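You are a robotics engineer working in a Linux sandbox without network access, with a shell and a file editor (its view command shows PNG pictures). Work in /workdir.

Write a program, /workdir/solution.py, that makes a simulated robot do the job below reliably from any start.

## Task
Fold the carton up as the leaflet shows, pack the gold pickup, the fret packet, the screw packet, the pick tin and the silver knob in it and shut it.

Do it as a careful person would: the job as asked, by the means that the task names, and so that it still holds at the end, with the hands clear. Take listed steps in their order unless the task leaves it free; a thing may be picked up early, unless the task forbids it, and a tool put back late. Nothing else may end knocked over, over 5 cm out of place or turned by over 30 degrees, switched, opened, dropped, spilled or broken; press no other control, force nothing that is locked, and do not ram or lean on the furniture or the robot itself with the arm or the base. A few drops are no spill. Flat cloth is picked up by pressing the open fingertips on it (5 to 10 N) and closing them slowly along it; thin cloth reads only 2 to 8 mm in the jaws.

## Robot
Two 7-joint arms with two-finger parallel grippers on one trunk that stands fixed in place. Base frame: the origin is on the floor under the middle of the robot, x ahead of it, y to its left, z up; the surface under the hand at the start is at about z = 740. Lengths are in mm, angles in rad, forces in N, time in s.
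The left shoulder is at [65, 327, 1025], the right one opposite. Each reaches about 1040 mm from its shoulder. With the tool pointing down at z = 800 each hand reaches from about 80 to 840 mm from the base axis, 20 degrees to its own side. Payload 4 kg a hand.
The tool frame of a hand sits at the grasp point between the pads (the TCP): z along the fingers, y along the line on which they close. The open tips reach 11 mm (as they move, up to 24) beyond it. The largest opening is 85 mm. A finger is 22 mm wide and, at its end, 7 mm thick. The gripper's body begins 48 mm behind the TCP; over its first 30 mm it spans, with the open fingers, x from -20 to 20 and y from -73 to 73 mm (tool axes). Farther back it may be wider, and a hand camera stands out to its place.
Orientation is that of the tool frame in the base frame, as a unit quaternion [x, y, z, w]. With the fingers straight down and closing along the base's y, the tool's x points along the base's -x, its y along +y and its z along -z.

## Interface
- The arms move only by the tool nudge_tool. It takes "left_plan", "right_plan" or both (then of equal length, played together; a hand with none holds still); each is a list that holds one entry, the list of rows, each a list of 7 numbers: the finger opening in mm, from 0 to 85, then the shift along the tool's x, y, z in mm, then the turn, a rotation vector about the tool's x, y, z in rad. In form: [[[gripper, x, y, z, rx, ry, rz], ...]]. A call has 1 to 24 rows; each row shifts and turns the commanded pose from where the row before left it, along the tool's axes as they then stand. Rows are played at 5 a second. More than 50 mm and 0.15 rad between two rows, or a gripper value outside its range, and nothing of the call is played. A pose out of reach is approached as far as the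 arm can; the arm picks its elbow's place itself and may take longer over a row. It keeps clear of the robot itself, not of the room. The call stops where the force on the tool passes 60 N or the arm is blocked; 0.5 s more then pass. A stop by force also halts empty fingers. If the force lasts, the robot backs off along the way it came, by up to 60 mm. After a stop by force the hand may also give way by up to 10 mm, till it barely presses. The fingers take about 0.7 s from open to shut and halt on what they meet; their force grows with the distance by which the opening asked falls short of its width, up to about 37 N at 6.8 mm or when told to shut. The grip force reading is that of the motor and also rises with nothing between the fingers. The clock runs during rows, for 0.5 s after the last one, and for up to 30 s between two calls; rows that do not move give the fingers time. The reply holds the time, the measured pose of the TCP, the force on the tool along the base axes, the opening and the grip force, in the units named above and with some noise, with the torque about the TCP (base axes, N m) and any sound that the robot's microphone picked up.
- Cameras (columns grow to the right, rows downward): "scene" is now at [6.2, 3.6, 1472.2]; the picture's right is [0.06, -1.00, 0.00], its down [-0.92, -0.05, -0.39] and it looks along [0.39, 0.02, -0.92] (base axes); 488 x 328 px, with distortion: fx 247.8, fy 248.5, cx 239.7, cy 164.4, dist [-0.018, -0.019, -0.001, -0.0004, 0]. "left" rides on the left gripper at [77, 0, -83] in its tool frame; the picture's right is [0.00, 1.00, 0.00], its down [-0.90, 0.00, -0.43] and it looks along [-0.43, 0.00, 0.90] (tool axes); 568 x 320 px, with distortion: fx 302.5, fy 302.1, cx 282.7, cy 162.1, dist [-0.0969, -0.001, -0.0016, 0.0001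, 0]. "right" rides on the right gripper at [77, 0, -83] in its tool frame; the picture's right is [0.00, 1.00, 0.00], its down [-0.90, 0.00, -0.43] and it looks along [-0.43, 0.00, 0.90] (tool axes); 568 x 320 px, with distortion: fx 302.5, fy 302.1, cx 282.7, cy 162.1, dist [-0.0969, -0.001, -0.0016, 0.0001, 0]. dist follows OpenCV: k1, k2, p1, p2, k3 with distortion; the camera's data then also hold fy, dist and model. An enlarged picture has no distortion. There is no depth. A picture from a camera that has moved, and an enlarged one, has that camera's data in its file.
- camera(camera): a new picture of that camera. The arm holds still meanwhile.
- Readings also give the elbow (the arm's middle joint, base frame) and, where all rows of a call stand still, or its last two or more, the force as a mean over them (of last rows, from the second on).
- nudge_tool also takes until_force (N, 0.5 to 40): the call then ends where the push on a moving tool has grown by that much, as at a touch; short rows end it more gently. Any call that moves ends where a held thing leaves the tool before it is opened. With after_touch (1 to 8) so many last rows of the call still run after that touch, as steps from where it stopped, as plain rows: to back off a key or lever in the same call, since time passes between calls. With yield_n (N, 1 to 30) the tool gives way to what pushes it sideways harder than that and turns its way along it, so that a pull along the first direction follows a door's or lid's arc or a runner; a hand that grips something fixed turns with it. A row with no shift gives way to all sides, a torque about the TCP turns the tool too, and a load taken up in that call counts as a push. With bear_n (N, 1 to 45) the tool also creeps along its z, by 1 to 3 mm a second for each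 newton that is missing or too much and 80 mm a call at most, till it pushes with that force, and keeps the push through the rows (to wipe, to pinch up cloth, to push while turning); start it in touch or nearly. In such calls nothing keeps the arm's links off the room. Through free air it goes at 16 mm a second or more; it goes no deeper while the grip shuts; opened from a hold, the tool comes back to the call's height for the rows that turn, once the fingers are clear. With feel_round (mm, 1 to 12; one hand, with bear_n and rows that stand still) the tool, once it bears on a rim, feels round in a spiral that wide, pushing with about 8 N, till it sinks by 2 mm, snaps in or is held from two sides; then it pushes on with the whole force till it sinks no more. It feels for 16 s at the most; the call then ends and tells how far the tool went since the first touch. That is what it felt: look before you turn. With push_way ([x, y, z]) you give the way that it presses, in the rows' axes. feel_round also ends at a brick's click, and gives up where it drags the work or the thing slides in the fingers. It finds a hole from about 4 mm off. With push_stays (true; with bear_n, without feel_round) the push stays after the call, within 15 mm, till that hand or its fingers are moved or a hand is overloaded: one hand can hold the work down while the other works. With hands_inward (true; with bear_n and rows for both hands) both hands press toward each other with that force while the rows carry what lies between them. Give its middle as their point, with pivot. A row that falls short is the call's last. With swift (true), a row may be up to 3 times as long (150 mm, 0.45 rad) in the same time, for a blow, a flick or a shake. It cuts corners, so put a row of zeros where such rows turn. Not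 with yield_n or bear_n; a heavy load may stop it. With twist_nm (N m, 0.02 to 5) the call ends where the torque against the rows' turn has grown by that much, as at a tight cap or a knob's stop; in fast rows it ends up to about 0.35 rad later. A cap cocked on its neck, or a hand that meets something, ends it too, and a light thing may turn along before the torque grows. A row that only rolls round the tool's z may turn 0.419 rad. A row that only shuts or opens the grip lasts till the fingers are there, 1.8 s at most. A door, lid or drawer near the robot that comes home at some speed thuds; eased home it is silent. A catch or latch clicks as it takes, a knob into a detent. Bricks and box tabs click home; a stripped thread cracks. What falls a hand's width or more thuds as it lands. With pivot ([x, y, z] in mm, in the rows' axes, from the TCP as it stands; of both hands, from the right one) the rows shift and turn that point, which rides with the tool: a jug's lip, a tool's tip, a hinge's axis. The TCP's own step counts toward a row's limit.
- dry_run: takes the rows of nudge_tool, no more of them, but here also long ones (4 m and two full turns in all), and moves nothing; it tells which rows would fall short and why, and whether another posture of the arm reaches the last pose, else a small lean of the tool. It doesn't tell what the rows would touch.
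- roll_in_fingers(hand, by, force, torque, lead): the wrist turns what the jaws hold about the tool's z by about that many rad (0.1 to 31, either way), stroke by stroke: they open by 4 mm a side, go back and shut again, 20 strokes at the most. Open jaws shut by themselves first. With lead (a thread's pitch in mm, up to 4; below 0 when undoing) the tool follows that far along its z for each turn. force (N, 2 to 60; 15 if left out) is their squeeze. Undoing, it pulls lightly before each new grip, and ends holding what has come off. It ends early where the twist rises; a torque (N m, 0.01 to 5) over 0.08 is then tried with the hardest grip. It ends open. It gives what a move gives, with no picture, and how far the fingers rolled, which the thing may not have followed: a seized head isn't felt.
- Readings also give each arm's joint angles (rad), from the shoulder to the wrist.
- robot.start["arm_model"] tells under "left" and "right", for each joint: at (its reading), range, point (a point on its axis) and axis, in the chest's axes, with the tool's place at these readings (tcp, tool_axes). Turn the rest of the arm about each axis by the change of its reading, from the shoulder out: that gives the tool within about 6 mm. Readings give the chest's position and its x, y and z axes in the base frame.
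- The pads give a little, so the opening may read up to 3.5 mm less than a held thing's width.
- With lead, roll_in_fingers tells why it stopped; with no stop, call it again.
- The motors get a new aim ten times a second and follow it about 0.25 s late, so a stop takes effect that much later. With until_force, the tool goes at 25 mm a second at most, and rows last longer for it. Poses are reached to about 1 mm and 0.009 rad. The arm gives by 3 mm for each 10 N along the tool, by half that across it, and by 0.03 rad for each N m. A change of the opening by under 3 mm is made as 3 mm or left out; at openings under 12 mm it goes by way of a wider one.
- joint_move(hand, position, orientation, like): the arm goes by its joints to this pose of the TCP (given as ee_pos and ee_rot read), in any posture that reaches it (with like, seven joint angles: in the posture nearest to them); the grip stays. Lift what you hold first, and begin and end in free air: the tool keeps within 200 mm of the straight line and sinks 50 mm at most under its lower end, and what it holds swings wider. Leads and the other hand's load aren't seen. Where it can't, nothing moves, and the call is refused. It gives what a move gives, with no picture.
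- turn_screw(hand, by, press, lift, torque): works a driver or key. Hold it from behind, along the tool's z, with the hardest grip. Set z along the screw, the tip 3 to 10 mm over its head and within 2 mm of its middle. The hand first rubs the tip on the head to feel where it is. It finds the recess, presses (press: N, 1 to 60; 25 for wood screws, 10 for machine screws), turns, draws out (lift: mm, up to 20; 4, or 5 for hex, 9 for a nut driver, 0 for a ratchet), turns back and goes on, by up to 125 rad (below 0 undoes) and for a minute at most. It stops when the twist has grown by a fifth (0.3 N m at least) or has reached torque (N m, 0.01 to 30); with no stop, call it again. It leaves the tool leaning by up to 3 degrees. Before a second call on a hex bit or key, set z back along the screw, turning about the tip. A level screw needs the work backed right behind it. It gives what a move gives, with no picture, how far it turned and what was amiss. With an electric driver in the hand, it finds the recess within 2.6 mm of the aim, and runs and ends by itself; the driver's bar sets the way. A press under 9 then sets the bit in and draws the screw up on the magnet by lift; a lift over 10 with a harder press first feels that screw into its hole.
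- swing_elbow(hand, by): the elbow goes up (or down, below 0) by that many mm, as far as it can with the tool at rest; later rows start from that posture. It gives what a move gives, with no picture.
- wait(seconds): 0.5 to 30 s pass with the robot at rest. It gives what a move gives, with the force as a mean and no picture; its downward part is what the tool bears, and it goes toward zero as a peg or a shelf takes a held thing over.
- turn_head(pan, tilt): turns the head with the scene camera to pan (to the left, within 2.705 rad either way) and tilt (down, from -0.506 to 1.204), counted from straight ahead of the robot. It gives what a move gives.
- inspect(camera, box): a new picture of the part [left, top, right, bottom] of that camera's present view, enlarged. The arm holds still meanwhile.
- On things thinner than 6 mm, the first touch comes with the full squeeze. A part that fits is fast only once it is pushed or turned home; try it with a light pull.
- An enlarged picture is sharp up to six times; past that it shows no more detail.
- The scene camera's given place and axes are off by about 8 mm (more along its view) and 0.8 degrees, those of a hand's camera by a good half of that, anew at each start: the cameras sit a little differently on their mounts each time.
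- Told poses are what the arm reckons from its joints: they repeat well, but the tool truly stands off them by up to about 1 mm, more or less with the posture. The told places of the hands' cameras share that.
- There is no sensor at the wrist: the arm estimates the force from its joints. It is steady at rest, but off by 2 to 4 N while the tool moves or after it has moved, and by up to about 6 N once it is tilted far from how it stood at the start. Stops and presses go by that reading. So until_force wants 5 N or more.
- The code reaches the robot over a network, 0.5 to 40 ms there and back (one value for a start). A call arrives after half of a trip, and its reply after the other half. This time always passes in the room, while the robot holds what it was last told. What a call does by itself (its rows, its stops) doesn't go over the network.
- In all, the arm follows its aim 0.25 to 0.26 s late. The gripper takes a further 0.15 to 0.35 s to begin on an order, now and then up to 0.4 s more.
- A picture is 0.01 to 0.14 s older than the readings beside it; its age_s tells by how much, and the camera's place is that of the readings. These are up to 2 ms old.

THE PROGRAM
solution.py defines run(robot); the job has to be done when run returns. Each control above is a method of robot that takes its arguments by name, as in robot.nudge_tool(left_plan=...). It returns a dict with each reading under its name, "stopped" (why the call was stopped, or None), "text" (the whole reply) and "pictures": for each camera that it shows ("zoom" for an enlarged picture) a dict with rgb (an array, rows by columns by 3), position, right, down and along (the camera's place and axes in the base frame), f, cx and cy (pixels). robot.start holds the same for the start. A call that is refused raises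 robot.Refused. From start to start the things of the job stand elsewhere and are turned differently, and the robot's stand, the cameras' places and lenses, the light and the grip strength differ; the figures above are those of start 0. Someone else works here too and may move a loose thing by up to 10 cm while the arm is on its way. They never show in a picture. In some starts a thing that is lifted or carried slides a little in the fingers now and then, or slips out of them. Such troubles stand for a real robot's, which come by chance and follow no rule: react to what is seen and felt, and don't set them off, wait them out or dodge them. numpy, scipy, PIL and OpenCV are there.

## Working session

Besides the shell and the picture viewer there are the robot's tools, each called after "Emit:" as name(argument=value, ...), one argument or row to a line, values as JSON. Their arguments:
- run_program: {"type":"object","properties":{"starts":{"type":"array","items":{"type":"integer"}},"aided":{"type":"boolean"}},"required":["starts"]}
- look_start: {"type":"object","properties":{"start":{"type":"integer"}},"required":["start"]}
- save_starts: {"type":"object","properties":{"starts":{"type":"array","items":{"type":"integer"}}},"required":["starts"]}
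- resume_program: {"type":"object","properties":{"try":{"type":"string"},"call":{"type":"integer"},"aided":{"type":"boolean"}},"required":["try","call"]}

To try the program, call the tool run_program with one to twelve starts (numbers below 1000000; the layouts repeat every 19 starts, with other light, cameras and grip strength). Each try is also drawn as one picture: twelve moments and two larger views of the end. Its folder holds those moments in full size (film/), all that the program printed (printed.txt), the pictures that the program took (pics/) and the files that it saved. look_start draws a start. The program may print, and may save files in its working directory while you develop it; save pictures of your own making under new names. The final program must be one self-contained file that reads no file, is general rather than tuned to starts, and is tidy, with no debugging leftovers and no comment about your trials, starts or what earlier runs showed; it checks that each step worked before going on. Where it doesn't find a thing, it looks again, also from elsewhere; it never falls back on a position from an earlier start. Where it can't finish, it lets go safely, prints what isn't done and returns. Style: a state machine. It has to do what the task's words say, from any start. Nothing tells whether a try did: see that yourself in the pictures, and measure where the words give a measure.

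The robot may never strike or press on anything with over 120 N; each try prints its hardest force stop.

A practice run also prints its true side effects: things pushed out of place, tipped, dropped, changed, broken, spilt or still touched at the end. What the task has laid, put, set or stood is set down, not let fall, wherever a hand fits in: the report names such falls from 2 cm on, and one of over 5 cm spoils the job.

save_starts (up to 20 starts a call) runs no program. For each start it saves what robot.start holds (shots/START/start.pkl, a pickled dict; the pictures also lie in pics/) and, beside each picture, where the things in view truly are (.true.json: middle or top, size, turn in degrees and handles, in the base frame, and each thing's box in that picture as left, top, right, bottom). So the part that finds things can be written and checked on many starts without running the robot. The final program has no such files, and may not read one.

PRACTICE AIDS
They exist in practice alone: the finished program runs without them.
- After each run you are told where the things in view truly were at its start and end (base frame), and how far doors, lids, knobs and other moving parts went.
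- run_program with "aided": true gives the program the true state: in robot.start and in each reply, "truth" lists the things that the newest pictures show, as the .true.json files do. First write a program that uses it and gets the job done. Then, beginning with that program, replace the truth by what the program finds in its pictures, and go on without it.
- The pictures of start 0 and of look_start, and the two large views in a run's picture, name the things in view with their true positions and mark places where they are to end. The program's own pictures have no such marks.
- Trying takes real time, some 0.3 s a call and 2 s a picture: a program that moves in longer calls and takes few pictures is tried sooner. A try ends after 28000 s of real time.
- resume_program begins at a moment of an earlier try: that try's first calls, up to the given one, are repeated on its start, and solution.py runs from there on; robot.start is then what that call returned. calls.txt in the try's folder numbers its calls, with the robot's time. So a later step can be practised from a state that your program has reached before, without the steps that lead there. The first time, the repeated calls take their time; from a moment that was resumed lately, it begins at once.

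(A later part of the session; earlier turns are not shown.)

```bash
cd /workdir; cat src/g_job.py
```

```text
# ---------------------------------------------------------------- the job

SIDES = [h + " side" for h in HANDS]
FRONT_EARS = [h + " front ear" for h in HANDS]
BACK_EARS = [h + " back ear" for h in HANDS]
WINGS = [h + " wing" for h in HANDS]
FRONT = ["front wall", "wall top", "inner wall"]
LOCKED = {**dict.fromkeys(SIDES, 89.0), **dict.fromkeys(FRONT_EARS, 90.0), **dict(zip(FRONT, (90.0, 80.0, 100.0)))}

# The ways in which a panel, with those that hang on it, may stand when nothing holds it.
SHAPES = {name: [{name: a} for a in (0, 15, 30, 38, 46, 54, *range(62, 113, 2))] for name in PANELS}
SHAPES["flap"] = [{"flap": a} for a in (0, 12, 35, 48)]
SHAPES["front wall"] = [dict(zip(FRONT, shape)) for shape in (
    (0, 0, 0), (0, 20, 0), (90, 80, 100),
    *((a, *b) for a in range(12, 67, 3) for b in ((27, 6), (40, 7), (55, 10), (52, 45), (33, 70))))]
SHAPES["back wall"] = ([{"back wall": a, "lid": b, "flap": 48} for a in range(0, 90, 4) for b in range(0, 61, 10)]
                       + [{"back wall": a, "lid": b, "flap": 88} for a in (82, 86, 89) for b in range(68, 99, 2)])
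LID_SHAPES = [{"back wall": a, "lid": b, "flap": 48} for a, b in ((0, 0), (22, 0), (44, 0), (52, 25), (87, 50))]

TABLE_CORNERS = np.array([[x, y, TABLE] for x in (190, 1000) for y in (-540, 540)])


class GiveUp(Exception):
    """The job can't be finished."""


class Job:
    """The state machine. A state looks, does one thing that is still due and names the next state."""

    def __init__(self, robot):
        self.arms = Arms(robot)
        self.eyes = Eyes(self.arms)
        self.frame, self.goal, self.table = None, None, None
        self.angles, self.springy, self.packed, self.glimpsed = {}, set(), {}, {}
        self.tries, self.clamping, self.pinning, self.holding = {}, None, None, None

    def run(self, state):
        try:
            while state:
                try:
                    state = state()
                except (Hitch, self.arms.robot.Refused) as hitch:
                    print(f"{state.__name__}: {hitch}")
                    self.attempt("recovering in " + state.__name__, 8)
                    self.withdraw()
        except GiveUp as reason:
            names = [s.__name__ for s in self.stages()]
            print(f"Gave up: {reason}. Not done: {', '.join(names[names.index(state.__name__):])}.")
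        self.withdraw()

    def stages(self):
        return [self.survey, self.place_blank, self.fold_sides, self.fold_ears, self.raise_front,
                self.lock_front, self.place_box, self.crease_lid, self.raise_lid, self.pack,
                self.check_packing, self.shut]

    def attempt(self, what, limit):
        """Counts the tries at something, from 0."""
        self.tries[what] = self.tries.get(what, -1) + 1
        if self.tries[what] >= limit:
            raise GiveUp(f"{what} failed {limit} times")
        return self.tries[what]

    # -- getting out of the way and looking

    def withdraw(self):
        """Puts back what is held, lets go and lifts the hands clear, last the one that pins the card."""
        for retry in range(4):
            try:
                grasp, self.holding = self.holding, None
                if grasp and self.holds(grasp):
                    self.set_down(grasp, [self.arms.aim["right"].above(100)], grasp.pose(floor=0.3))
                if self.clamping:
                    pose = self.arms.aim[self.clamping]
                    self.arms.move(self.clamping, [pose.opened(min(85, self.arms.gap(self.clamping) + 16))] * 4)
                    self.clamping = None
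                for hand in sorted(HANDS, key=lambda h: h == self.pinning, reverse=retry % 2 == 1):
                    pose = self.arms.aim[hand]
                    if pose.p[2] < TABLE + 200:
                        self.arms.move(hand, [pose.drawn(40), pose.drawn(40).above(200)])
                return
            except (Hitch, self.arms.robot.Refused):
                continue

    @staticmethod
    def far_pose(hand):
        return Frame(300, -450 * SIGN[hand]).pose([0, 0, 300], roll=-30 * SIGN[hand])

    def near_pose(self, hand):
        x, y, _ = self.frame.place
        return Frame(min(x, 450), y + 230 if hand == "left" else min(y - 260, -70)).pose([0, 0, 190])

    def park(self, far=False):
        """Takes the hands out of the scene camera's view of the carton, or of the whole table."""
        ways = {}
        for hand, pose in self.arms.aim.items():
            goal = self.far_pose(hand) if far else self.near_pose(hand)
            if np.linalg.norm(pose.p - goal.p) > 20:
                clear = pose.above(215 if self.angles.get("back wall") else 125)
                ways[hand] = [clear, clear.shifted([0, -SIGN[hand] * 70, 20]), goal]
        if ways:
            self.arms.fly(ways)
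        for hand in filter(self.arms.twisted, HANDS):
            self.arms.fly({hand: [self.far_pose(hand)]})
            self.arms.jump(hand, self.far_pose(hand))

    def steady_panels(self):
        """The panels that lie flat or are locked, so that their outline tells the carton's place."""
        steady = []
        for name, panel in PANELS.items():
            if name not in self.springy and (not panel.parent or panel.parent in steady):
                steady.append(name)
        return steady

    def solids(self):
        return [self.frame.point(s) for s in slabs(self.angles)]

    def carton_view(self):
        corners = np.vstack(self.solids())
        return self.eyes.view(np.vstack([corners + [d, d, 0] for d in (-30, 30)]))

    def locate(self):
        """Finds the carton, near its last place or else anywhere, and gives the picture."""
        for retry in range(4):
            if retry or self.frame is None:
                self.park(far=True)
                self.eyes.turn_head((0.0, 0.0, 0.15, -0.15)[retry], 0.98)
                guess = self.frame.place if self.frame else np.array([450.0, 150.0, -90.0])
                yaws = guess[2] + (np.arange(-40, 40, 5.0) if self.angles else np.arange(-180, 180, 5.0))
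                shapes = [self.angles] + [{**self.angles, **lid} for lid in LID_SHAPES if "lid" in self.springy]
                found = [(*search_carton(self.eyes.whole, shape, guess, yaws), shape) for shape in shapes]
                place, _, self.angles = max(found, key=lambda option: option[1])
                self.frame = Frame(*place)
            picture = self.carton_view()
            place, share = fit_outline([picture], self.frame.place, self.angles, self.steady_panels())
            if share > 0.5:
                self.frame = Frame(*place)
                return picture
        raise GiveUp("the carton can't be found")

    def look(self, *names):
        """Finds the carton again and measures these creases."""
        self.park()
        picture = self.locate()
        for name in names:
            if name in self.springy:
                self.angles.update(best_shape(picture, self.frame, self.angles, SHAPES[name]))

    def calibrate(self):
        """The blank serves as a target: first for the right hand's camera, then for the scene camera."""
        lower = 15 * (self.attempt("calibrating the cameras", 8) % 3)
        before, pictures = self.frame.place, []
        for x, y, roll in ((0, -70, 0), (-50, 30, -90), (40, 110, -180)):
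            over = Frame(*np.clip(self.frame.point([x, y, 0])[:2], [380, -200], [700, 210]))
            self.arms.fly({"right": [over.pose([0, 0, 230 - lower], roll=roll, gap=85).reined("right")] * 2})
            pictures.append(self.eyes.shoot("right"))
        self.park(far=True)
        scene = self.locate()
        if travel(self.frame.place - before) > 3:
            return False
        place, _ = fit_outline(pictures, before, {}, spans=(40, 25, 12))
        place, share = fit_outline(pictures, place, {}, free_mount=True, spans=(12, 5, 3, 3))
        scene.camera.mount[:3] += scene.axes[:, :2] @ (place - before)[:2]
        _, scene_share = fit_outline([scene], place, {}, free_place=False, free_mount=True, spans=(20, 10, 5, 3))
        if share < 0.3 or scene_share < 0.5:
            for camera in self.eyes.cameras.values():
                camera.mount = np.zeros(6)
            return False
        self.frame = Frame(*place)
        return True

    def in_box(self, point):
        x, y, _ = self.frame.local([*point[:2], TABLE])
        return self.angles.get("front wall") == LOCKED["front wall"] and abs(x) < SIDE_X and abs(y) < BASE_Y

    def sight(self, picture, allowed, expected=(), least=0.55):
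        return find_items(picture, picture.cover(self.solids()), allowed, expected, least)

    def map_table(self):
        """Finds the carton, the things to pack that are still on the table and whatever else is there."""
        self.park(far=True)
        self.locate()
        picture = self.eyes.view(TABLE_CORNERS, 2)
        self.table = TableMap(picture, self.frame, self.angles, {})
        items = {**self.glimpsed, **self.sight(picture, self.on_table)}
        self.table = TableMap(picture, self.frame, self.angles, {n: items[n] for n in items if n not in self.packed})

    def on_table(self, point):
        return lookup(self.table.edge, point) > -10 and not self.in_box(point)

    def scan_table(self, names):
        """Looks for things from elsewhere, with the hand's camera."""
        for x, y, roll in ((330, -330, -20), (330, -60, 0), (470, -150, -90), (450, 60, -45)):
            if not all(name in self.glimpsed for name in names):
                self.arms.move("right", [Frame(x, y).pose([0, 0, 330], roll=roll, gap=85)] * 2)
                seen = self.sight(self.eyes.shoot("right"), self.on_table)
                self.glimpsed.update({name: seen[name] for name in names if name in seen})

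    # -- handling the card

    def pin(self, hand, point, lean, depth, first):
        """One hand presses the card to the table while the other comes to hover over its first pose."""
        def wide(h, pose):
            inward = max(0.0, 120 - SIGN[h] * self.frame.local(pose.p)[0])
            return pose.above(125).shifted(self.frame.vector(SIGN[h] * inward, 0, 0))

        down = [self.frame.poke(np.array([*point, CARD + z]), [0, 0, 1], lean) for z in (75, 12, *np.linspace(5, -depth, 5), -depth)]
        self.pinning = hand
        self.arms.go({hand: [wide(hand, down[0])] + down, OTHER[hand]: [wide(OTHER[hand], first), first.above(100)]})
        self.arms.trim(OTHER[hand])
        if self.arms.lag(hand)[2] > depth + 8:
            raise Hitch("the pinning finger stands on something")

    def take_up(self, name, press):
        """Pins the card and brings a finger under a panel, flicking its edge up first if it lies flat."""
        edge, frame = EDGES[name], self.frame
        holder, load, under = OTHER[edge.hand], load_way(frame, name, press), under_way(frame, name)
        flat = self.angles.get(name, 0) < 25
        self.pin(holder, edge.pin, edge.pin_lean, 16, load[0] if flat else under[0])
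        self.springy.add(name)
        if flat:
            pinned = self.arms.aim[holder]
            braced = pinned.shifted(frame.vector(*PANELS[name].outward, 0) * 6)
            self.arms.go({edge.hand: load, holder: [pinned] * 5 + [braced]})
            self.arms.move(edge.hand, flick_way(frame, name, press))
            self.arms.go({edge.hand: under, holder: [pinned]})
        else:
            self.arms.move(edge.hand, under)

    def crease(self, name, end, seconds):
        """Folds a panel well past where it is to stay, since card springs back."""
        retry = self.attempt("creasing the " + name, 6)
        hand = EDGES[name].hand
        self.take_up(name, (10, 12, 8)[retry % 3])
        self.arms.move(hand, arc_way(self.frame, name, [*np.linspace(20, end, int(end / 15)), end, end]))
        if seconds:
            self.arms.wait(seconds)
        back = arc_way(self.frame, name, np.linspace(end, 0.5 * end - 5, 5)[1:])
        away = back[-1].shifted(self.frame.vector(*PANELS[name].outward, 0) * 14)
        self.arms.move(hand, back + [away, away.raised(60)])
        self.angles[name] = 0.55 * end

    def crease_ear(self, name, end, seconds):
        self.attempt("folding the " + name, 5)
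        hand = name.split()[0]
        sx, sy = SIGN[hand], PANELS[name].outward[1]
        first = self.angles.get(name, 0) - 45
        way = ear_way(self.frame, sx, sy, [first, *np.linspace(first + 20, end, int((end - first) / 18)), end])
        self.pin(OTHER[hand], (-sx * 15, -sy * 22), (-sx * 18, -sy * 10), 9, way[0])
        self.springy.add(name)
        self.arms.move(hand, way)
        if seconds:
            self.arms.wait(seconds)
        back = ear_way(self.frame, sx, sy, [end - 20, 110, 90, 70, 58])
        self.arms.move(hand, back + [back[-1].raised(70)])
        self.angles[name] = 0.53 * end

    def drag_blank(self, goal):
        """Two fingers draw the blank over the table. The arms give, so they go a little farther."""
        start, points = self.frame.place, drag_points(self.table, goal)
        move = (goal - start) * (1.05 + 3 / max(5, travel(goal - start)))

        def finger(hand, u, z):
            x, y = placed(start + u * move, [points[hand]])[0]
            return Frame(x, y, -90 + (u - 0.5) * move[2]).pose([0, 0, z], (SIGN[hand] * 8, 0))

        slide = np.linspace(0, 1, int(travel(move) / 5) + 3)
        self.arms.fly({h: [finger(h, 0, z) for z in (110, 55, 55)] for h in HANDS})
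        self.arms.go({h: [finger(h, 0, z) for z in (14, 7, 2, -1)] + [finger(h, u, -1) for u in slide]
                      + [finger(h, 1, -1), finger(h, 1, 60)] for h in HANDS})
        self.frame = Frame(*goal)

    def pull_box(self, goal):
        """The right hand slides the box over the table by its front wall."""
        self.arms.fly({"right": [over_front(self.frame, 0, z, 40) for z in (130, 75, 75)]})
        self.clamping = "right"
        self.arms.move("right", [over_front(self.frame, 0, 25, gap) for gap in (40, 40, 5, 5, 5, 5)])
        if not 5.5 < self.arms.gap("right") < 16:
            raise Hitch("the jaws missed the front wall")
        self.frame = Frame(*goal)
        self.arms.move("right", [over_front(self.frame, 0, 25, 5)] * 2, step=12)
        self.arms.move("right", [over_front(self.frame, 0, z, 40) for z in (25, 25, 25, 25, 100)])
        self.clamping = None

    def bring(self, site, mover, longest):
        """Does one step toward having the carton at a fit place, and tells whether it is there."""
        self.attempt("placing the carton", 30)
        self.map_table()
        route = Route(self.table, site, self.goal)
        self.goal = route.goal
        blocking = [self.table.items[name] for name in route.in_the_way()]
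        if blocking:
            self.set_aside(self.approach(blocking), route.swept())
            return False
        miss = self.goal - self.frame.place
        if np.hypot(*miss[:2]) < 7 and abs(miss[2]) < 2.5:
            self.goal = None
            del self.tries["placing the carton"]
< truncated lines 299-327 >
...f, grasp):
        arms, pose = self.arms, grasp.pose()
        arms.fly({"right": [pose.raised(80), pose.raised(45), pose.raised(32)]})
        if arms.move("right", [pose, pose], step=10, until_force=9) and arms.measured("right").p[2] > pose.p[2] + 5:
            raise Hitch(f"a finger met something beside the {grasp.item.name}")
        self.clamping = "right"
        arms.move("right", [pose.opened(grasp.width - 9)] * 5)
        self.check_hold(grasp)
        self.holding = grasp
        arms.move("right", [arms.aim["right"].raised(dz) for dz in (15, 60)], carrying=True)

    def holds(self, grasp):
        return -4.5 < self.arms.gap("right") - grasp.width < 5

    def check_hold(self, grasp):
        if not self.holds(grasp):
            raise Hitch(f"the {grasp.item.name} isn't in the jaws")

    def set_down(self, grasp, via, pose):
        """Carries the held thing over these poses to its place and lets go once it rests there."""
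        arms, squeeze = self.arms, grasp.width - 9
        arms.fly({"right": [p.opened(squeeze) for p in (*via, pose.raised(62), pose.raised(62))]}, carrying=True)
        self.check_hold(grasp)
        arms.move("right", [pose.opened(squeeze)] * 2, step=12, carrying=True, until_force=8)
        self.check_hold(grasp)
        if arms.measured("right").p[2] > pose.p[2] + 30:
            raise Hitch(f"the {grasp.item.name} met something on its way down")
        self.holding = None
        rest = arms.aim["right"].opened(min(85, grasp.width + 7))
        arms.move("right", [rest] * 4 + [rest.raised(25), rest.raised(110)])
        self.clamping = None

    def over_lid(self, pose):
        """The poses that lift a carried thing over the raised lid, if it isn't to the box's right on its way there."""
        now = self.arms.aim["right"]
        behind = self.angles.get("back wall") and min(self.frame.local([now.p, pose.p])[:, 0]) < 140
        return [p.above(240).reined("right") for p in (now, pose)] if behind else []

    def set_aside(self, grasp, needed):
        """Moves a thing to a free place within easy reach."""
        pose = grasp.pose(free_spot(self.table, grasp, needed), floor=0.3)
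        self.pick(grasp)
        self.set_down(grasp, self.over_lid(pose), pose)

    def slot(self, item):
        """The thing's own place in the box, or the nearest one that is free."""
        own = np.array(KINDS[item.name].slot, float)
        half = np.array(item.size[:2]) / 2
        limit = [74, 51] - half
        spots = np.mgrid[-limit[0] - 5:limit[0] + 6:2, 2 - limit[1]:limit[1] + 1:2].reshape(2, -1).T
        spots = np.vstack([own, spots])
        cost = np.linalg.norm(spots - own, axis=1)
        for other in self.packed.values():
            corners = self.frame.local(other.solid())[:, :2]
            for span, weight in ((half + 1, 3.0), ([half[0] + 15, TIP_HALF_WIDTH], 2.0)):
                overlap = np.minimum(spots + span, corners.max(0)) - np.maximum(spots - span, corners.min(0))
                cost += weight * np.clip(overlap, 0, None).prod(1)
        return self.frame.point([*spots[cost.argmin()], 0])

    def look_in_box(self, names):
        """Notes what the hand's camera sees in the box, from more sides while any of these things is unseen."""
        seen = {}
        if not self.in_box(self.arms.aim["right"].p):
            self.arms.move("right", [self.frame.pose([220, -25, 220], gap=85)])
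        for x, y, roll in ((0, -25, 0), (45, -35, -25), (-35, -55, 0)):
            self.arms.move("right", [self.frame.pose([x, y, 150], roll=roll, gap=85)] * 2)
            seen = {**self.sight(self.eyes.shoot("right"), self.in_box, self.packed.values(), 0.45), **seen}
            if all(name in seen for name in names):
                break
        self.packed.update({name: seen[name] for name in names if name in seen})
        return [name for name in names if name not in seen]

    # -- the states

    def survey(self):
        for hand in HANDS:
            self.arms.jump(hand, self.far_pose(hand))
        self.locate()
        self.frame = Frame(*self.frame.place[:2], wrap(self.frame.place[2], -270))
        return self.place_blank if self.calibrate() else self.survey

    def place_blank(self):
        return self.fold_sides if self.bring(BLANK_SITE, self.drag_blank, 90) and self.calibrate() else self.place_blank

    def fold_sides(self):
        self.look(*SIDES)
        for name in SIDES:
            angle = self.angles.get(name, 0)
            if angle < 68:
                self.crease(name, 152 if angle < 60 else 162, 10)
                return self.fold_sides
        return self.fold_ears

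    def ear_due(self, names):
        """Folds one ear that doesn't stand far enough in. The back ones have to clear the back wall."""
        for name in names:
            angle, back = self.angles.get(name, 0), name in BACK_EARS
            if angle < (88 if back else 62):
                self.crease_ear(name, 168 if back else 158, (15 if angle > 60 else 6) if back else 3 * (angle > 45))
                return True
        return False

    def fold_ears(self):
        self.look(*SIDES, *FRONT_EARS, *BACK_EARS)
        fresh = [name for name in BACK_EARS if self.angles.get(name, 0) < 60]
        return self.fold_ears if self.ear_due(fresh + FRONT_EARS) else self.raise_front

    def raise_front(self):
        self.look("front wall")
        if self.angles.get("front wall", 0) > 25:
            return self.lock_front
        retry = self.attempt("raising the front wall", 6)
        self.take_up("inner wall", (10, 12, 8)[retry % 3])
        self.springy.update(FRONT)
        way = front_way(self.frame)
        self.arms.move("right", way, step=25)
        self.arms.wait(2)
        self.arms.move("right", way[:3:-1] + [way[3].shifted(self.frame.vector(0, -15, 0)), way[3].raised(60)])
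        self.angles.update(zip(FRONT, (45, 20, 10)))
        return self.raise_front

    def roll_front(self, half_rolled):
        """Rolls the inner wall over the ears and pinches it in while the left finger presses its tabs down."""
        frame, arms, edge = self.frame, self.arms, EDGES["inner wall"]
        way = roll_way(frame, half_rolled)
        self.pin("left", edge.pin, edge.pin_lean, 14, way[0])
        arms.move("right", way[:2])
        self.clamping = "right"
        arms.move("right", way[2:], step=12)
        if arms.gap("right") > 36:
            raise Hitch("the inner wall hasn't rolled in")
        arms.move("left", [frame.pose([-25, 50, 70], (-12, 25)), frame.pose([-75, 20, 80], (-30, 15))]
                  + [on_front(frame, z) for z in (80, 60, 52)])
        for _ in range(3):
            arms.move("left", [on_front(frame, 45)] * 2)
            arms.move("right", [over_front(frame, 40, 9, 0)] * 6)
            if arms.gap("right") > 11:
                arms.move("right", [over_front(frame, 40, 10, 0, rock) for rock in (8, 8, -8, -8, 0, 0)])
            arms.move("left", [on_front(frame, z) for z in (41, 37, 37)])
            arms.move("right", [over_front(frame, 40, 9, 22)] * 5)
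            if self.clicks() >= 2:
                break
        self.clamping = None
        arms.go({"right": [over_front(frame, 40, z, 30) for z in (9, 9, 80)], "left": [on_front(frame, 80)]})

    def clicks(self):
        return self.arms.heard.count("click")

    def lock_front(self):
        """Closes the double wall until it stands and both of its tabs have clicked."""
        self.look("front wall")
        if self.angles["front wall"] < 25:
            return self.raise_front
        if self.angles["front wall"] < 78:
            retry = self.attempt("rolling the front wall", 6)
            self.arms.heard = ""
            self.roll_front(self.angles["inner wall"] > 25 and retry % 2 == 0)
            return self.lock_front
        if self.clicks() < 2:
            retry = self.attempt("locking the front wall", 6)
            self.arms.move("right", [self.frame.pose([(0, -55, 55)[retry % 3], -64, z], roll=-90)
                                     for z in (80, 80, 60, 54, 48, 43, 38 - retry, 38 - retry, 80)])
            return self.lock_front
        self.angles.update(LOCKED)
        self.springy -= set(SIDES + FRONT_EARS + FRONT)
        return self.place_box

    def place_box(self):
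        return self.crease_lid if self.bring(BOX_SITE, self.pull_box, 200) else self.place_box

    def crease_lid(self):
        """Wings and flap get their creases while the table still backs the lid."""
        self.look(*BACK_EARS, *WINGS, "flap")
        if self.ear_due(BACK_EARS):
            return self.crease_lid
        for name in WINGS:
            angle = self.angles.get(name, 0)
            if angle < 80:
                self.crease(name, 165, 12)
                return self.crease_lid
        if self.angles.get("flap", 0) < 25:
            # A flap that is only half folded springs against the front wall and so keeps the lid shut.
            self.crease("flap", 100, 0)
            return self.crease_lid
        return self.raise_lid

    def raise_lid(self):
        self.look("back wall")
        frame, arms, back = self.frame, self.arms, self.angles.get("back wall", 0)
        if back > 34:
            return self.pack
        self.attempt("raising the back wall", 5)
        wing = frame.pose([-WING_X + 1, 185, 13], (4, 25))
        self.pin("right", (45, -20), (15, -12), 12, wing.opened(30).raised(50))
        self.springy.update(("back wall", "lid"))
        if back < 12:
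            arms.move("left", [wing.opened(30).raised(50)] + [wing.opened(30)] * 2)
            self.clamping = "left"
            arms.move("left", [wing] * 3 + [with_back_wall(frame, wing, a) for a in np.linspace(8, 62, 8)])
            arms.wait(2)
            arms.move("left", [with_back_wall(frame, wing.opened(30).raised(dz), 62) for dz in (0, 0, 0, 60)])
            self.clamping = None
        else:
            arms.move("left", [frame.pose([-170, 200, 190])])
        self.angles.update({"back wall": 45, "lid": 0})
        sweep = behind_lid(frame, -30, range(14, 63, 8), 22, 0)
        arms.move("left", [frame.pose([-100, 200, 190]), frame.pose([-60, 285, 150], (0, 2)),
                           frame.pose([-30, 285, 25], (0, 10))], step=40)
        sweep += [on_lid(frame, -30, b, c, 22, 0) for b, c in ((62, 15), (70, 18), (78, 21), (85, 22))]
        arms.move("left", sweep, step=25)
        arms.wait(6)
        arms.move("left", sweep[:1:-1] + [frame.pose([-90, 235, 90], (0, 8)), frame.pose([-190, 225, 110])])
        return self.raise_lid

    def pack(self):
        self.attempt("packing", 40)
        self.map_table()
        if not self.table.items:
            return self.check_packing
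        grasp = self.approach(self.table.items.values())
        if not grasp.upright:
            self.set_aside(grasp, cv2.dilate(footprint(self.table.solids), np.ones((21, 21), np.uint8)))
            return self.pack
        self.pick(grasp)
        name, spot, yaw = grasp.item.name, self.slot(grasp.item), self.frame.place[2]
        beside = grasp.pose(self.frame.point([max(190, self.frame.local(self.arms.aim["right"].p)[0]), -10, 0]), yaw, 65)
        self.set_down(grasp, self.over_lid(beside) + [beside], grasp.pose(spot, yaw, CARD + 0.3))
        self.packed[name] = grasp.item._replace(place=np.r_[spot[:2], yaw])
        self.look_in_box([name])
        return self.pack

    def check_packing(self):
        """Whatever isn't seen in the box is sought on the table again."""
        unseen = self.look_in_box(list(KINDS))
        if unseen:
            retry = self.attempt("finding the " + " and the ".join(unseen), 3)
            self.scan_table(unseen)
            self.packed = {name: item for name, item in self.packed.items() if name not in self.glimpsed}
            if len(self.packed) < len(KINDS):
                self.eyes.turn_head((-0.25, 0.0, 0.25)[retry], 0.9)
                return self.pack
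        return self.shut

    def shut(self):
        self.look("back wall")
        back, lid = self.angles["back wall"], self.angles["lid"]
        if back > 84 and back + lid > 176:
            return None
        self.attempt("shutting the lid", 6)
        if lid > 66:
            self.arms.move("left", [on_lid(self.frame, -20, 90, a, 0, 90) for a in (50, lid - 10, lid, 88, 93, 93, 50)], step=15)
        else:
            self.tuck_lid()
        self.arms.wait(8)
        return self.shut

    def tuck_lid(self):
        frame, arms = self.frame, self.arms

        def stop(y, z):
            return frame.poke(np.array([0, y, z]), [0, -1, 0], (12, -12))

        def push(*stations):
            return [on_lid(frame, -20, back, lid, lean, 90) for back, lid, lean in stations]

        # The right finger keeps the box from sliding while the left one brings the lid over.
        sweep = behind_lid(frame, -20, (38, 46, 54, 62), 24, 90)
        arms.fly({"left": [frame.pose([-190, 235, 110], (0, 8), 90), frame.pose([-20, 240, 90], (0, 15), 90)],
                  "right": [stop(-80, 120), stop(-78, 20)]})
        arms.go({"left": sweep[:1], "right": [stop(-BASE_Y - MID, 15)]})
        arms.move("left", sweep[1:] + push((62, 12, 25), (75, 16, 25), (88, 22, 28), (90, 33, 30), (90, 43, 30)), step=25)
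        arms.move("right", [stop(-85, 20), stop(-105, 150)])
        arms.move("left", push((90, 52, 32), (90, 60, 35)), step=20)

        # The right finger takes the lid over by its flap, so that the left hand can go astride the hinge.
        arms.move("right", [on_flap(frame, 60, 45, 20), on_flap(frame, 60, 50), on_flap(frame, 60, 62)], step=20)
        arms.move("left", [arms.aim["left"].drawn(30)] + [astride_lid(frame, 60, 10).drawn(30)] * 3
                  + [astride_lid(frame, 60, back) for back in (8, 4, 0)])

        # The flap is bent in behind the front wall and the lid is lowered onto it.
        bends = list(zip((70, 80, 90, 98, 106), (0.9, 1.7, 2.6, 3.3, 4.0)))
        arms.go({"right": [on_flap(frame, 60, flap, shift=d) for flap, d in bends],
                 "left": [astride_lid(frame, 60, -0.7 * d) for _, d in bends]})
        arms.go({"right": [on_flap(frame, lid, 106, shift=4) for lid in (64, 68, 71, 74)],
                 "left": [astride_lid(frame, lid, -3) for lid in (64, 68, 71, 74)]})
        arms.go({"right": [rear_edge(frame, y, z) for y, z in ((-51, 55), (-53, 54), (-53, 54))],
                 "left": [astride_lid(frame, lid, -3) for lid in (78, 82, 82)]})
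        arms.go({"right": [rear_edge(frame, -62, 57), rear_edge(frame, -80, 60), rear_edge(frame, -85, 115)],
                 "left": [astride_lid(frame, 82)]})
        arms.move("left", [astride_lid(frame, lid) for lid in (85, 88, 90, 91, 91)])
        off = astride_lid(frame, 86, 6)
        arms.move("left", [off, off.drawn(60), frame.pose([-200, 90, 200], roll=90)])
        self.angles.update({"back wall": 89, "lid": 91, "flap": 88, **dict.fromkeys(WINGS + BACK_EARS, 94)})


def run(robot):
    job = Job(robot)
    job.run(job.survey)
```

```bash
cd /workdir; sed -n 292,330p src/g_job.py; echo ------; cat tmp/h.py; echo -----; cat tmp/w.py; echo -----; cat tmp/x.py; echo ----; cat dev/aid.py; echo; cat dev/res.py
```

```text
        if blocking:
            self.set_aside(self.approach(blocking), route.swept())
            return False
        miss = self.goal - self.frame.place
        if np.hypot(*miss[:2]) < 7 and abs(miss[2]) < 2.5:
            self.goal = None
            del self.tries["placing the carton"]
            return True
        mover(route.leg(longest))
        return False

    # -- handling the things to pack

    def choose(self, items):
        cost, grasp = min((best_grasp(self.table, item) for item in items), key=lambda option: option[0])
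        if cost > 300:
            raise Hitch("no way to grasp the " + " or the ".join(item.name for item in items))
        return grasp

    def approach(self, items):
        """Brings the hand over the thing that is easiest to take and corrects the grasp by a close look."""
        grasp = self.choose(items)
        item, hover = grasp.item, grasp.pose().raised(80).opened(85)
        self.attempt("taking the " + item.name, 10)
        self.glimpsed.pop(item.name, None)
        self.arms.fly({"right": [hover.above(260).reined("right"), hover, hover]})
        seen = self.sight(self.eyes.shoot("right"), lambda p: np.linalg.norm(p[:2] - item.place[:2]) < 30, [item])
        if item.name not in seen:
            raise Hitch(f"the {item.name} is no longer where it was seen")
        seen = seen[item.name]
        swing = 0 if seen.round else wrap(seen.place[2] - item.place[2], -90, 180)
        if abs(swing) > 15 or seen.size != item.size or np.linalg.norm(seen.place[:2] - item.place[:2]) > 10:
            return self.choose([seen])
        return grasp._replace(item=seen, yaw=grasp.yaw + swing)

    def pick(self, grasp):
        arms, pose = self.arms, grasp.pose()
        arms.fly({"right": [pose.raised(80), pose.raised(45), pose.raised(32)]})
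        if arms.move("right", [pose, pose], step=10, until_force=9) and arms.measured("right").p[2] > pose.p[2] + 5:
------
def _ang():
    out = " ".join(f"{_ab(_nm(n))}={t['now']:.0f}" for n, t in sorted(_seen.items()) if abs(t.get("now", 0)) > 1.5 and any(w in n for w in ("back wall", "lid")))
    return out + " | " + " ".join(f"{n[0]}~{_true(n):.0f}" for n in ("back wall",) if _true(n) is not None)
B = (0, 110, 90, 150)
def _peek(arms, tag, box=None):
    if not _T: return
    j = _JOB[0]
    if box is None: arms.call("camera", camera="scene")
    else: j.eyes.view(j.frame.point(np.array(box[:3]) + box[3] * np.array([[1, 1, 0], [-1, -1, 0], [1, -1, 0], [-1, 1, 0]])))
    L = lambda h: f"{h[0]}: F{(j.frame.R.T @ arms.reply[h + '_ft_force']).round().astype(int)} g{arms.gap(h):.0f}"
    _log("   peek", _N[0], tag, _ang(), *(int(v) for v in _T["carton"]["centre"]), _T["carton"]["yaw"], *(L(h) for h in HANDS if arms.aim[h].p[2] < TABLE + 180))
-----
UPRIGHT = {"back wall": 70, "lid": 20}
def astride(frame, hand, angles, name, tip, wrist, gap):
    origin, ahead, inward = fold(angles, name, np.array(tip) + [[0, 0, MID], [*wrist, MID], [0, 0, MID + 1]])
    y, z = SIGN[hand] * (origin - inward), origin - ahead
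    return Pose(frame.point(origin - z * tip_reach(gap)), frame.R @ np.c_[np.cross(y, z), y, z], gap)
def at_wing(frame, hand, stand, angle, r, gap, spare=0.0, slant=65, y=LID_Y + 85):
    s = SIGN[hand]
    return astride(frame, hand, {**stand, hand + " wing": angle}, hand + " wing", [s * (WING_X + r), y, spare / 2], [s * cos(slant), sin(slant)], gap + spare)
def squeeze(frame, hand, angle, spare=0.0):
    half = 90 - angle / 2
    return at_wing(frame, hand, UPRIGHT, -half, 10 - 30 * cos(half), 60 * sin(half) + CARD * cos(half) - 1, spare)
def handle(frame, back, spare=0.0, slant=28):
    return at_wing(frame, "left", {"back wall": back}, 55, 15, 0, spare, slant, 186)
def exp_raise(j):
    frame, arms = j.frame, j.arms
    EDGES["left wing"] = EDGES["left wing"]._replace(roll=180)
    j.take_up("left wing", 10)
    arms.move("left", arc_way(frame, "left wing", [30, 45]) + [handle(frame, 0, 30, 10)] + [handle(frame, 0, 30)] + [handle(frame, 0)] * 4); _peek(arms, "pinched", B)
    down = [frame.poke(np.array([35, -10, CARD + z]), [0, 0, 1], (20, -15)) for z in (90, 12, *np.linspace(5, -14, 5), -14)]
    arms.move("right", [arms.aim["right"].raised(20), arms.aim["right"].raised(100)] + down)
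    for a in (20, 45, 65, 88):
        arms.move("left", [handle(frame, b) for b in np.linspace(a - 14, a, 3)]); _peek(arms, a, B)
    arms.wait(5)
    arms.move("left", [handle(frame, b) for b in (80, 72, 64, 56, 48)] + [handle(frame, 48, 30)] * 3 + [handle(frame, 48, 30).drawn(50)])
    j.withdraw(); j.angles.update({"back wall": 45, "lid": 0, "left wing": 30}); j.springy.update(("back wall", "lid")); j.look(); _peek(arms, "rest", B)
def exp_wing(j, hand, peeks=True):
    frame, arms, s = j.frame, j.arms, SIGN[hand]
    pk = (lambda t: _peek(arms, t, (s * 70, 80, 120, 110))) if peeks else (lambda t: None)
    start = squeeze(frame, hand, 66, 33)
    entry = [start.shifted(frame.vector(s * x, y, z)) for x, y, z in ((50, 130, 40), (50, 130, -42), (22, 122, -42), (22, 100, -38), (15, 60, -14), (0, 0, 0))]
    j.pin(OTHER[hand], (-s * 5, 20), (-s * 20, -15), 18, entry[0]); j.springy.add(hand + " wing")
    arms.move(hand, entry[:3]); pk("behind")
    arms.move(hand, entry[3:], step=25); pk("upright")
    arms.move(hand, [at_wing(frame, hand, UPRIGHT, -15, 2, 14, 70)] + [at_wing(frame, hand, UPRIGHT, 15, 18, 2, d) for d in (50, 30, 12, -2, -2, -2)]); pk("pinch")
    arms.move(hand, [at_wing(frame, hand, UPRIGHT, a, 18, 0) for a in (40, 65, 90, 112, 112, 112)]); pk("rolled")
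    arms.move(hand, [at_wing(frame, hand, UPRIGHT, a, 18, 0) for a in (90, 70, 55)] + [at_wing(frame, hand, UPRIGHT, 50, 18, 4, d) for d in (20, 40, 60)]
              + [at_wing(frame, hand, UPRIGHT, 20, 6, 8, 70), at_wing(frame, hand, UPRIGHT, -20, 0, 22, 62), start]); pk("astride")
    for angles in ((66, 66, 78, 90), (102, 114, 126), (138, 150, 163, 163)):
        arms.move(hand, [squeeze(frame, hand, a) for a in angles for _ in range(2)]); pk(angles[-1])
    arms.wait(10)
    arms.move(hand, [squeeze(frame, hand, a, 10) for a in (140, 120, 100, 80)] + entry[::-1], step=30)
    j.withdraw(); j.angles[hand + " wing"] = 95; j.look(); _peek(arms, "rest", B)
def at_flap(frame, back, angle, spare=0.0):
    return astride(frame, "left", {"back wall": back, "flap": angle}, "flap", [-35, FLAP_Y + 5, -spare / 2], [0, 1], 4 + spare)
def exp_flap(j):
    frame, arms = j.frame, j.arms
    way = [at_flap(frame, b, 65, 66) for b in (72, 62, 52, 42)]
    j.pin("right", (45, -15), (22, -10), 14, way[0]); j.springy.add("flap")
    arms.move("left", way, step=25); _peek(arms, "landed", B)
    arms.move("left", [at_flap(frame, 42, 65, d) for d in (55, 44, 33, 22, 11, 0, 0)]); _peek(arms, "closed", B)
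    arms.move("left", [at_flap(frame, 42, a) for a in (80, 95, 108, 108)]); _peek(arms, "bent", B)
    arms.move("left", [at_flap(frame, 42, 65, d) for d in (0, 20, 40)] + [at_flap(frame, 50, 65, 40), at_flap(frame, 50, 65, 40).drawn(50)])
    j.withdraw(); j.angles["flap"] = 48; j.look(); _peek(arms, "rest", B)
-----
def _main(j, state):
    j.look(); exp_raise(j); _log("== next", _N[0]); exp_wing(j, "right"); _log("== next", _N[0]); exp_wing(j, "left", False); _log("== next", _N[0]); exp_flap(j)
----


# ======== development aid (never part of the final program)
import pickle as _pickle, json as _json, time as _time, traceback as _tb
np.set_printoptions(precision=1, suppress=True, linewidth=200)
_T0 = _time.time(); _T = {}; _seen = {}; _LOG = open("log.txt", "w"); _REC = open("rec.jsonl", "w"); _N = [0]; _ST = open("states.pkl", "wb"); _JOB = []
def _log(*a): print(*a, file=_LOG, flush=True)
def _nm(n): return n.replace("carton ", "").replace("lid wing", "wing").replace("lid flap", "flap")
def _ab(n): return "".join(w[0] for w in n.split()).upper()
def _ang(): return " ".join(f"{_ab(_nm(n))}={t['now']:.0f}" for n, t in sorted(_seen.items()) if abs(t.get("now", 0)) > 1.5)
_call = Arms.call
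def _c(self, name, **kw):
    if _time.time() - _T0 > 2400 or _N[0] > 1200: raise StopIteration
    r = _call(self, name, **kw); _N[0] += 1
    if r.get("truth") and r.get("pictures"):
        _seen.clear()
        for t in r["truth"]:
            if t["name"] in KINDS and t["name"] in _T and np.linalg.norm(np.subtract(t["centre"], _T[t["name"]]["centre"])) > 3: _log("   moved", t["name"], _T[t["name"]]["centre"], "->", t["centre"], "tilt", t["tilt"])
            _T[t["name"]] = t; _seen[t["name"]] = t
    if r.get("pictures"):
        j = _JOB[0]; cam = j.eyes.cameras[kw["camera"]]
        print(_json.dumps(dict(n=_N[0], call=name, kw=kw, state=_JOB[1:], truth=r.get("truth"), mount=cam.mount.tolist(), green=None if cam.green is None else cam.green.tolist(),
              place=j.frame.place.tolist() if j.frame else None, angles={k: float(v) for k, v in j.angles.items()}, springy=sorted(j.springy))), file=_REC, flush=True)
    where = lambda: " < ".join(f"{f.name}:{f.lineno}" for f in _tb.extract_stack()[::-1] if f.name not in ("_c", "<lambda>", "go", "move", "w", "run", "<module>") and "solution" in f.filename)[:60]
    if r.get("stopped"): _log("   STOP", _N[0], where(), r["stopped"][:110])
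    for l in r.get("text", "").splitlines():
        if any(w in l.lower() for w in ("heard", "short by")): _log("   >", _N[0], where(), l[:200])
    if name == "nudge_tool":
        for h in HANDS:
            q = np.degrees(r[h + "_joint angles"])
            if ((abs(q) > [168, 120, 168, 143, 168, 113, 170]).any() or q[3] < 10) and r[h + '_ee_pos'][2] < 1050: _log("   joints", _N[0], where(), h, q.round())
        F = {h: np.linalg.norm(r[h + "_ft_force"]) for h in HANDS}
        if max(F.values()) > 36: _log("   force", _N[0], where(), {h: round(f) for h, f in F.items()})
    return r
Arms.call = _c
def _wrap(n):
    f = getattr(Job, n)
    def w(self):
        _JOB[:] = [self, n]; _log(f"== {n} call {_N[0]} t={self.arms.reply['t']:.0f}")
        _pickle.dump((_N[0], n, dict(place=self.frame.place if self.frame else None, goal=self.goal, angles=self.angles, springy=self.springy, packed={k: tuple(v) for k, v in self.packed.items()},
                     cams={k: (c.mount, c.green) for k, c in self.eyes.cameras.items()}, gaps={h: p.gap for h, p in self.arms.aim.items()})), _ST); _ST.flush()
        if n in STOP_AT: raise StopIteration
        try: return f(self)
        except Hitch as h: _log("   HITCH", h); raise
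    w.__name__ = n; setattr(Job, n, w)
for _n in "survey place_blank fold_sides fold_ears raise_front lock_front place_box crease_lid raise_lid pack check_packing shut".split(): _wrap(_n)
_fit = fit_outline
def fit_outline(pictures, place, angles, *a, **k):
    p, share = _fit(pictures, place, angles, *a, **k); c = _T.get("carton")
    _log(f"   fit {p} share {share:.2f}", "" if not c else f"err {np.array([*(p[:2] - c['centre'][:2]), wrap(p[2] - c['yaw'])])} tilt {c['tilt']} | {_ang()}")
    return p, share
_best = best_shape
def _true(name):
    S = {_nm(n): t for n, t in _seen.items()}
    if "now" in S.get(name, {}): return S[name]["now"]
    c = _T["carton"]; F = Frame(*c["centre"][:2], c["yaw"])
    for child, parent, s in (("wall top", "front wall", -1), ("inner wall", "front wall", -1), ("lid", "back wall", 1)):
        if name == parent and child in S:
            _, y, z = F.local(S[child]["pivot"]); a = np.degrees(np.arctan2(z - 1.4, s * y - BASE_Y))
            return a - (7 if child == "inner wall" and a > 20 else 0)
def best_shape(picture, frame, angles, shapes):
    v = _best(picture, frame, angles, shapes); t = {n: _true(n) if "carton" in _T else None for n in v}
    _log("      " + " ".join(f"{_ab(n)} {v[n]}/{t[n] if t[n] is None else round(t[n])}" for n in v), "BAD" if any(t[n] is not None and abs(v[n] - t[n]) > (7 if n not in FRONT[1:] + ["flap"] else 25) for n in v) else "")
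    return v
_find = find_items
def find_items(picture, *a, **k):
    found = _find(picture, *a, **k)
    _log("   items", " | ".join(f"{n.split()[0]} {f.match:.2f} " + (str(f.place[:2] - _T[n]["centre"][:2]) if n in _T else str(f.place)) + ("TIPPED" if f.size != KINDS[n].size else "") for n, f in found.items()))
    return found
_pick = Job.pick
def _p(self, g): _log("   pick", g.item.name, g.item.place, f"yaw {g.yaw:.0f}", g.lean, g.width, g.gap); return _pick(self, g)
Job.pick = _p
_route = Route.__init__
def _r(self, *a): _route(self, *a); _log("   route", self.goal, len(self.way), f"unfit {self.unfitness(self.goal):.1f} risk {self.risk(self.way).max():.0f}", self.in_the_way())
Route.__init__ = _r
def _peek(arms, tag, box=None):
    if not _T: return
    j = _JOB[0]
    if box is None: arms.call("camera", camera="scene")
    else: j.eyes.view(j.frame.point(np.array(box[:3]) + box[3] * np.array([[1, 1, 0], [-1, -1, 0], [1, -1, 0], [-1, 1, 0]])))
    L = lambda h: f"{h[0]}: F{j.frame.R.T @ arms.reply[h + '_ft_force']} lag{j.frame.R.T @ arms.lag(h)} g{arms.gap(h):.0f}"
    _log("   peek", _N[0], tag, _ang(), _T["carton"]["centre"], _T["carton"]["yaw"], *(L(h) for h in HANDS if arms.aim[h].p[2] < TABLE + 120))
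RESUME = None
def _restore(robot):
    n, name, s = RESUME; _N[0] = n
    if "left_ee_pos" not in robot.start: robot.start = robot.wait(seconds=0.5); _N[0] += 1
    j = Job(robot); _JOB[:] = [j, name]; j.frame = Frame(*s["place"]); j.goal = s["goal"]; j.angles = s["angles"]; j.springy = set(s["springy"]); j.packed = {k: Item(*v) for k, v in s["packed"].items()}
    for k, (m, g) in s["cams"].items(): j.eyes.cameras[k].mount = np.array(m); j.eyes.cameras[k].green = None if g is None else np.array(g, np.float32)
    for h, g in s["gaps"].items(): j.arms.aim[h] = j.arms.aim[h].opened(g)
    j.eyes.whole = j.eyes.shoot("scene")
    return j, getattr(j, name)
STOP_AT = ()
def _main(j, state): j.run(state)
_run = run
def run(robot):
    t0 = _time.time()
    try: _main(*_restore(robot)) if RESUME else _run(robot)
    except StopIteration: pass
    j = _JOB[0]
    globals()["_T0"] = _time.time(); _N[0] = min(_N[0], 1190)
    _peek(j.arms, "end"); print(f"{_time.time() - t0:.0f}s", _ang(), {k: v for k, v in j.tries.items() if v and not k.startswith(("pack", "plac"))})
def _peek_all(box=None):
    go = Arms.go; k = [0]
    def g2(self, *a, **kw):
        r = go(self, *a, **kw); k[0] += 1; _peek(self, f"go{k[0]}", box); return r
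    Arms.go = g2
_trim = Arms.trim
def _t(self, *hands):
    for h in hands:
        if np.linalg.norm(self.lag(h)) > 2.5: _log("   trim", _N[0], h, self.lag(h))
    _trim(self, *hands)
Arms.trim = _t
_dp = drag_points
def drag_points(table, goal):
    r = _dp(table, goal); _log("   drag", goal - table.frame.place, *r.values()); return r
_park = Job.park
def _pk(self, far=False):
    _park(self, far); _log("   post", _N[0], *(np.degrees(self.arms.reply[h + "_joint angles"]).round().astype(int) for h in HANDS), "far" if far else "")
Job.park = _pk
_tw = Arms.twisted
def _tw2(self, h):
    r = _tw(self, h)
    if r: _log("   TWISTED", _N[0], h, np.degrees(self.reply[h + "_joint angles"]).round())
    return r
Arms.twisted = _tw2
_pin = Job.pin
def _pn(self, hand, *a):
    _pin(self, hand, *a); _log("   pin", _N[0], hand, a[0], np.array(self.arms.reply[hand + "_ft_force"]), np.degrees(self.arms.reply[hand + "_joint angles"]).round().astype(int), np.array(self.arms.reply[hand + "_elbow"]).round())
Job.pin = _pn
_mv = Arms.move
def _mv2(self, hand, way, **k):
    r = _mv(self, hand, way, **k)
    if k.get("step") == 12 and len(way) > 15: _log("   rolled", _N[0], self.gap("right"), self.lag("right"))
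    return r
Arms.move = _mv2

"""res.py <run dir> <call> [extra dev files] -> solution.py resuming at that state"""
import sys,pickle,json,os,subprocess,numpy as np
d,n=sys.argv[1],int(sys.argv[2]); S=None
if os.path.exists(d+'/states.pkl'):
    f=open(d+'/states.pkl','rb')
    while True:
        try: r=pickle.load(f)
        except EOFError: break
        if r[0]==n: S=r
else:
    R=[json.loads(l) for l in open(d+'/rec.jsonl')]; cams={}
    for r in R:
        if r['n']<=n+3: cams[r['kw']['camera']]=(r['mount'],r['green'])
    cams['right']=(next((r['mount'] for r in R if r['kw']['camera']=='right' and any(r['mount'])),[0]*6),cams['right'][1])
    r=[r for r in R if r['n']<=n][-1]; name=[l.split()[1] for l in open(d+'/log.txt') if f' call {n} ' in l][-1]
    S=(n,name,dict(place=r['place'],goal=None,angles=r['angles'],springy=r['springy'],packed={},cams=cams,gaps={}))
np.set_printoptions(precision=6)
open('/workdir/tmp/resume.py','w').write('from numpy import array, float32\nRESUME = '+repr(S)+'\n')
subprocess.run(['/workdir/build.sh','dev/aid.py','tmp/resume.py',*sys.argv[3:]]); print(S[1],{k:round(v) for k,v in S[2]['angles'].items()})
```

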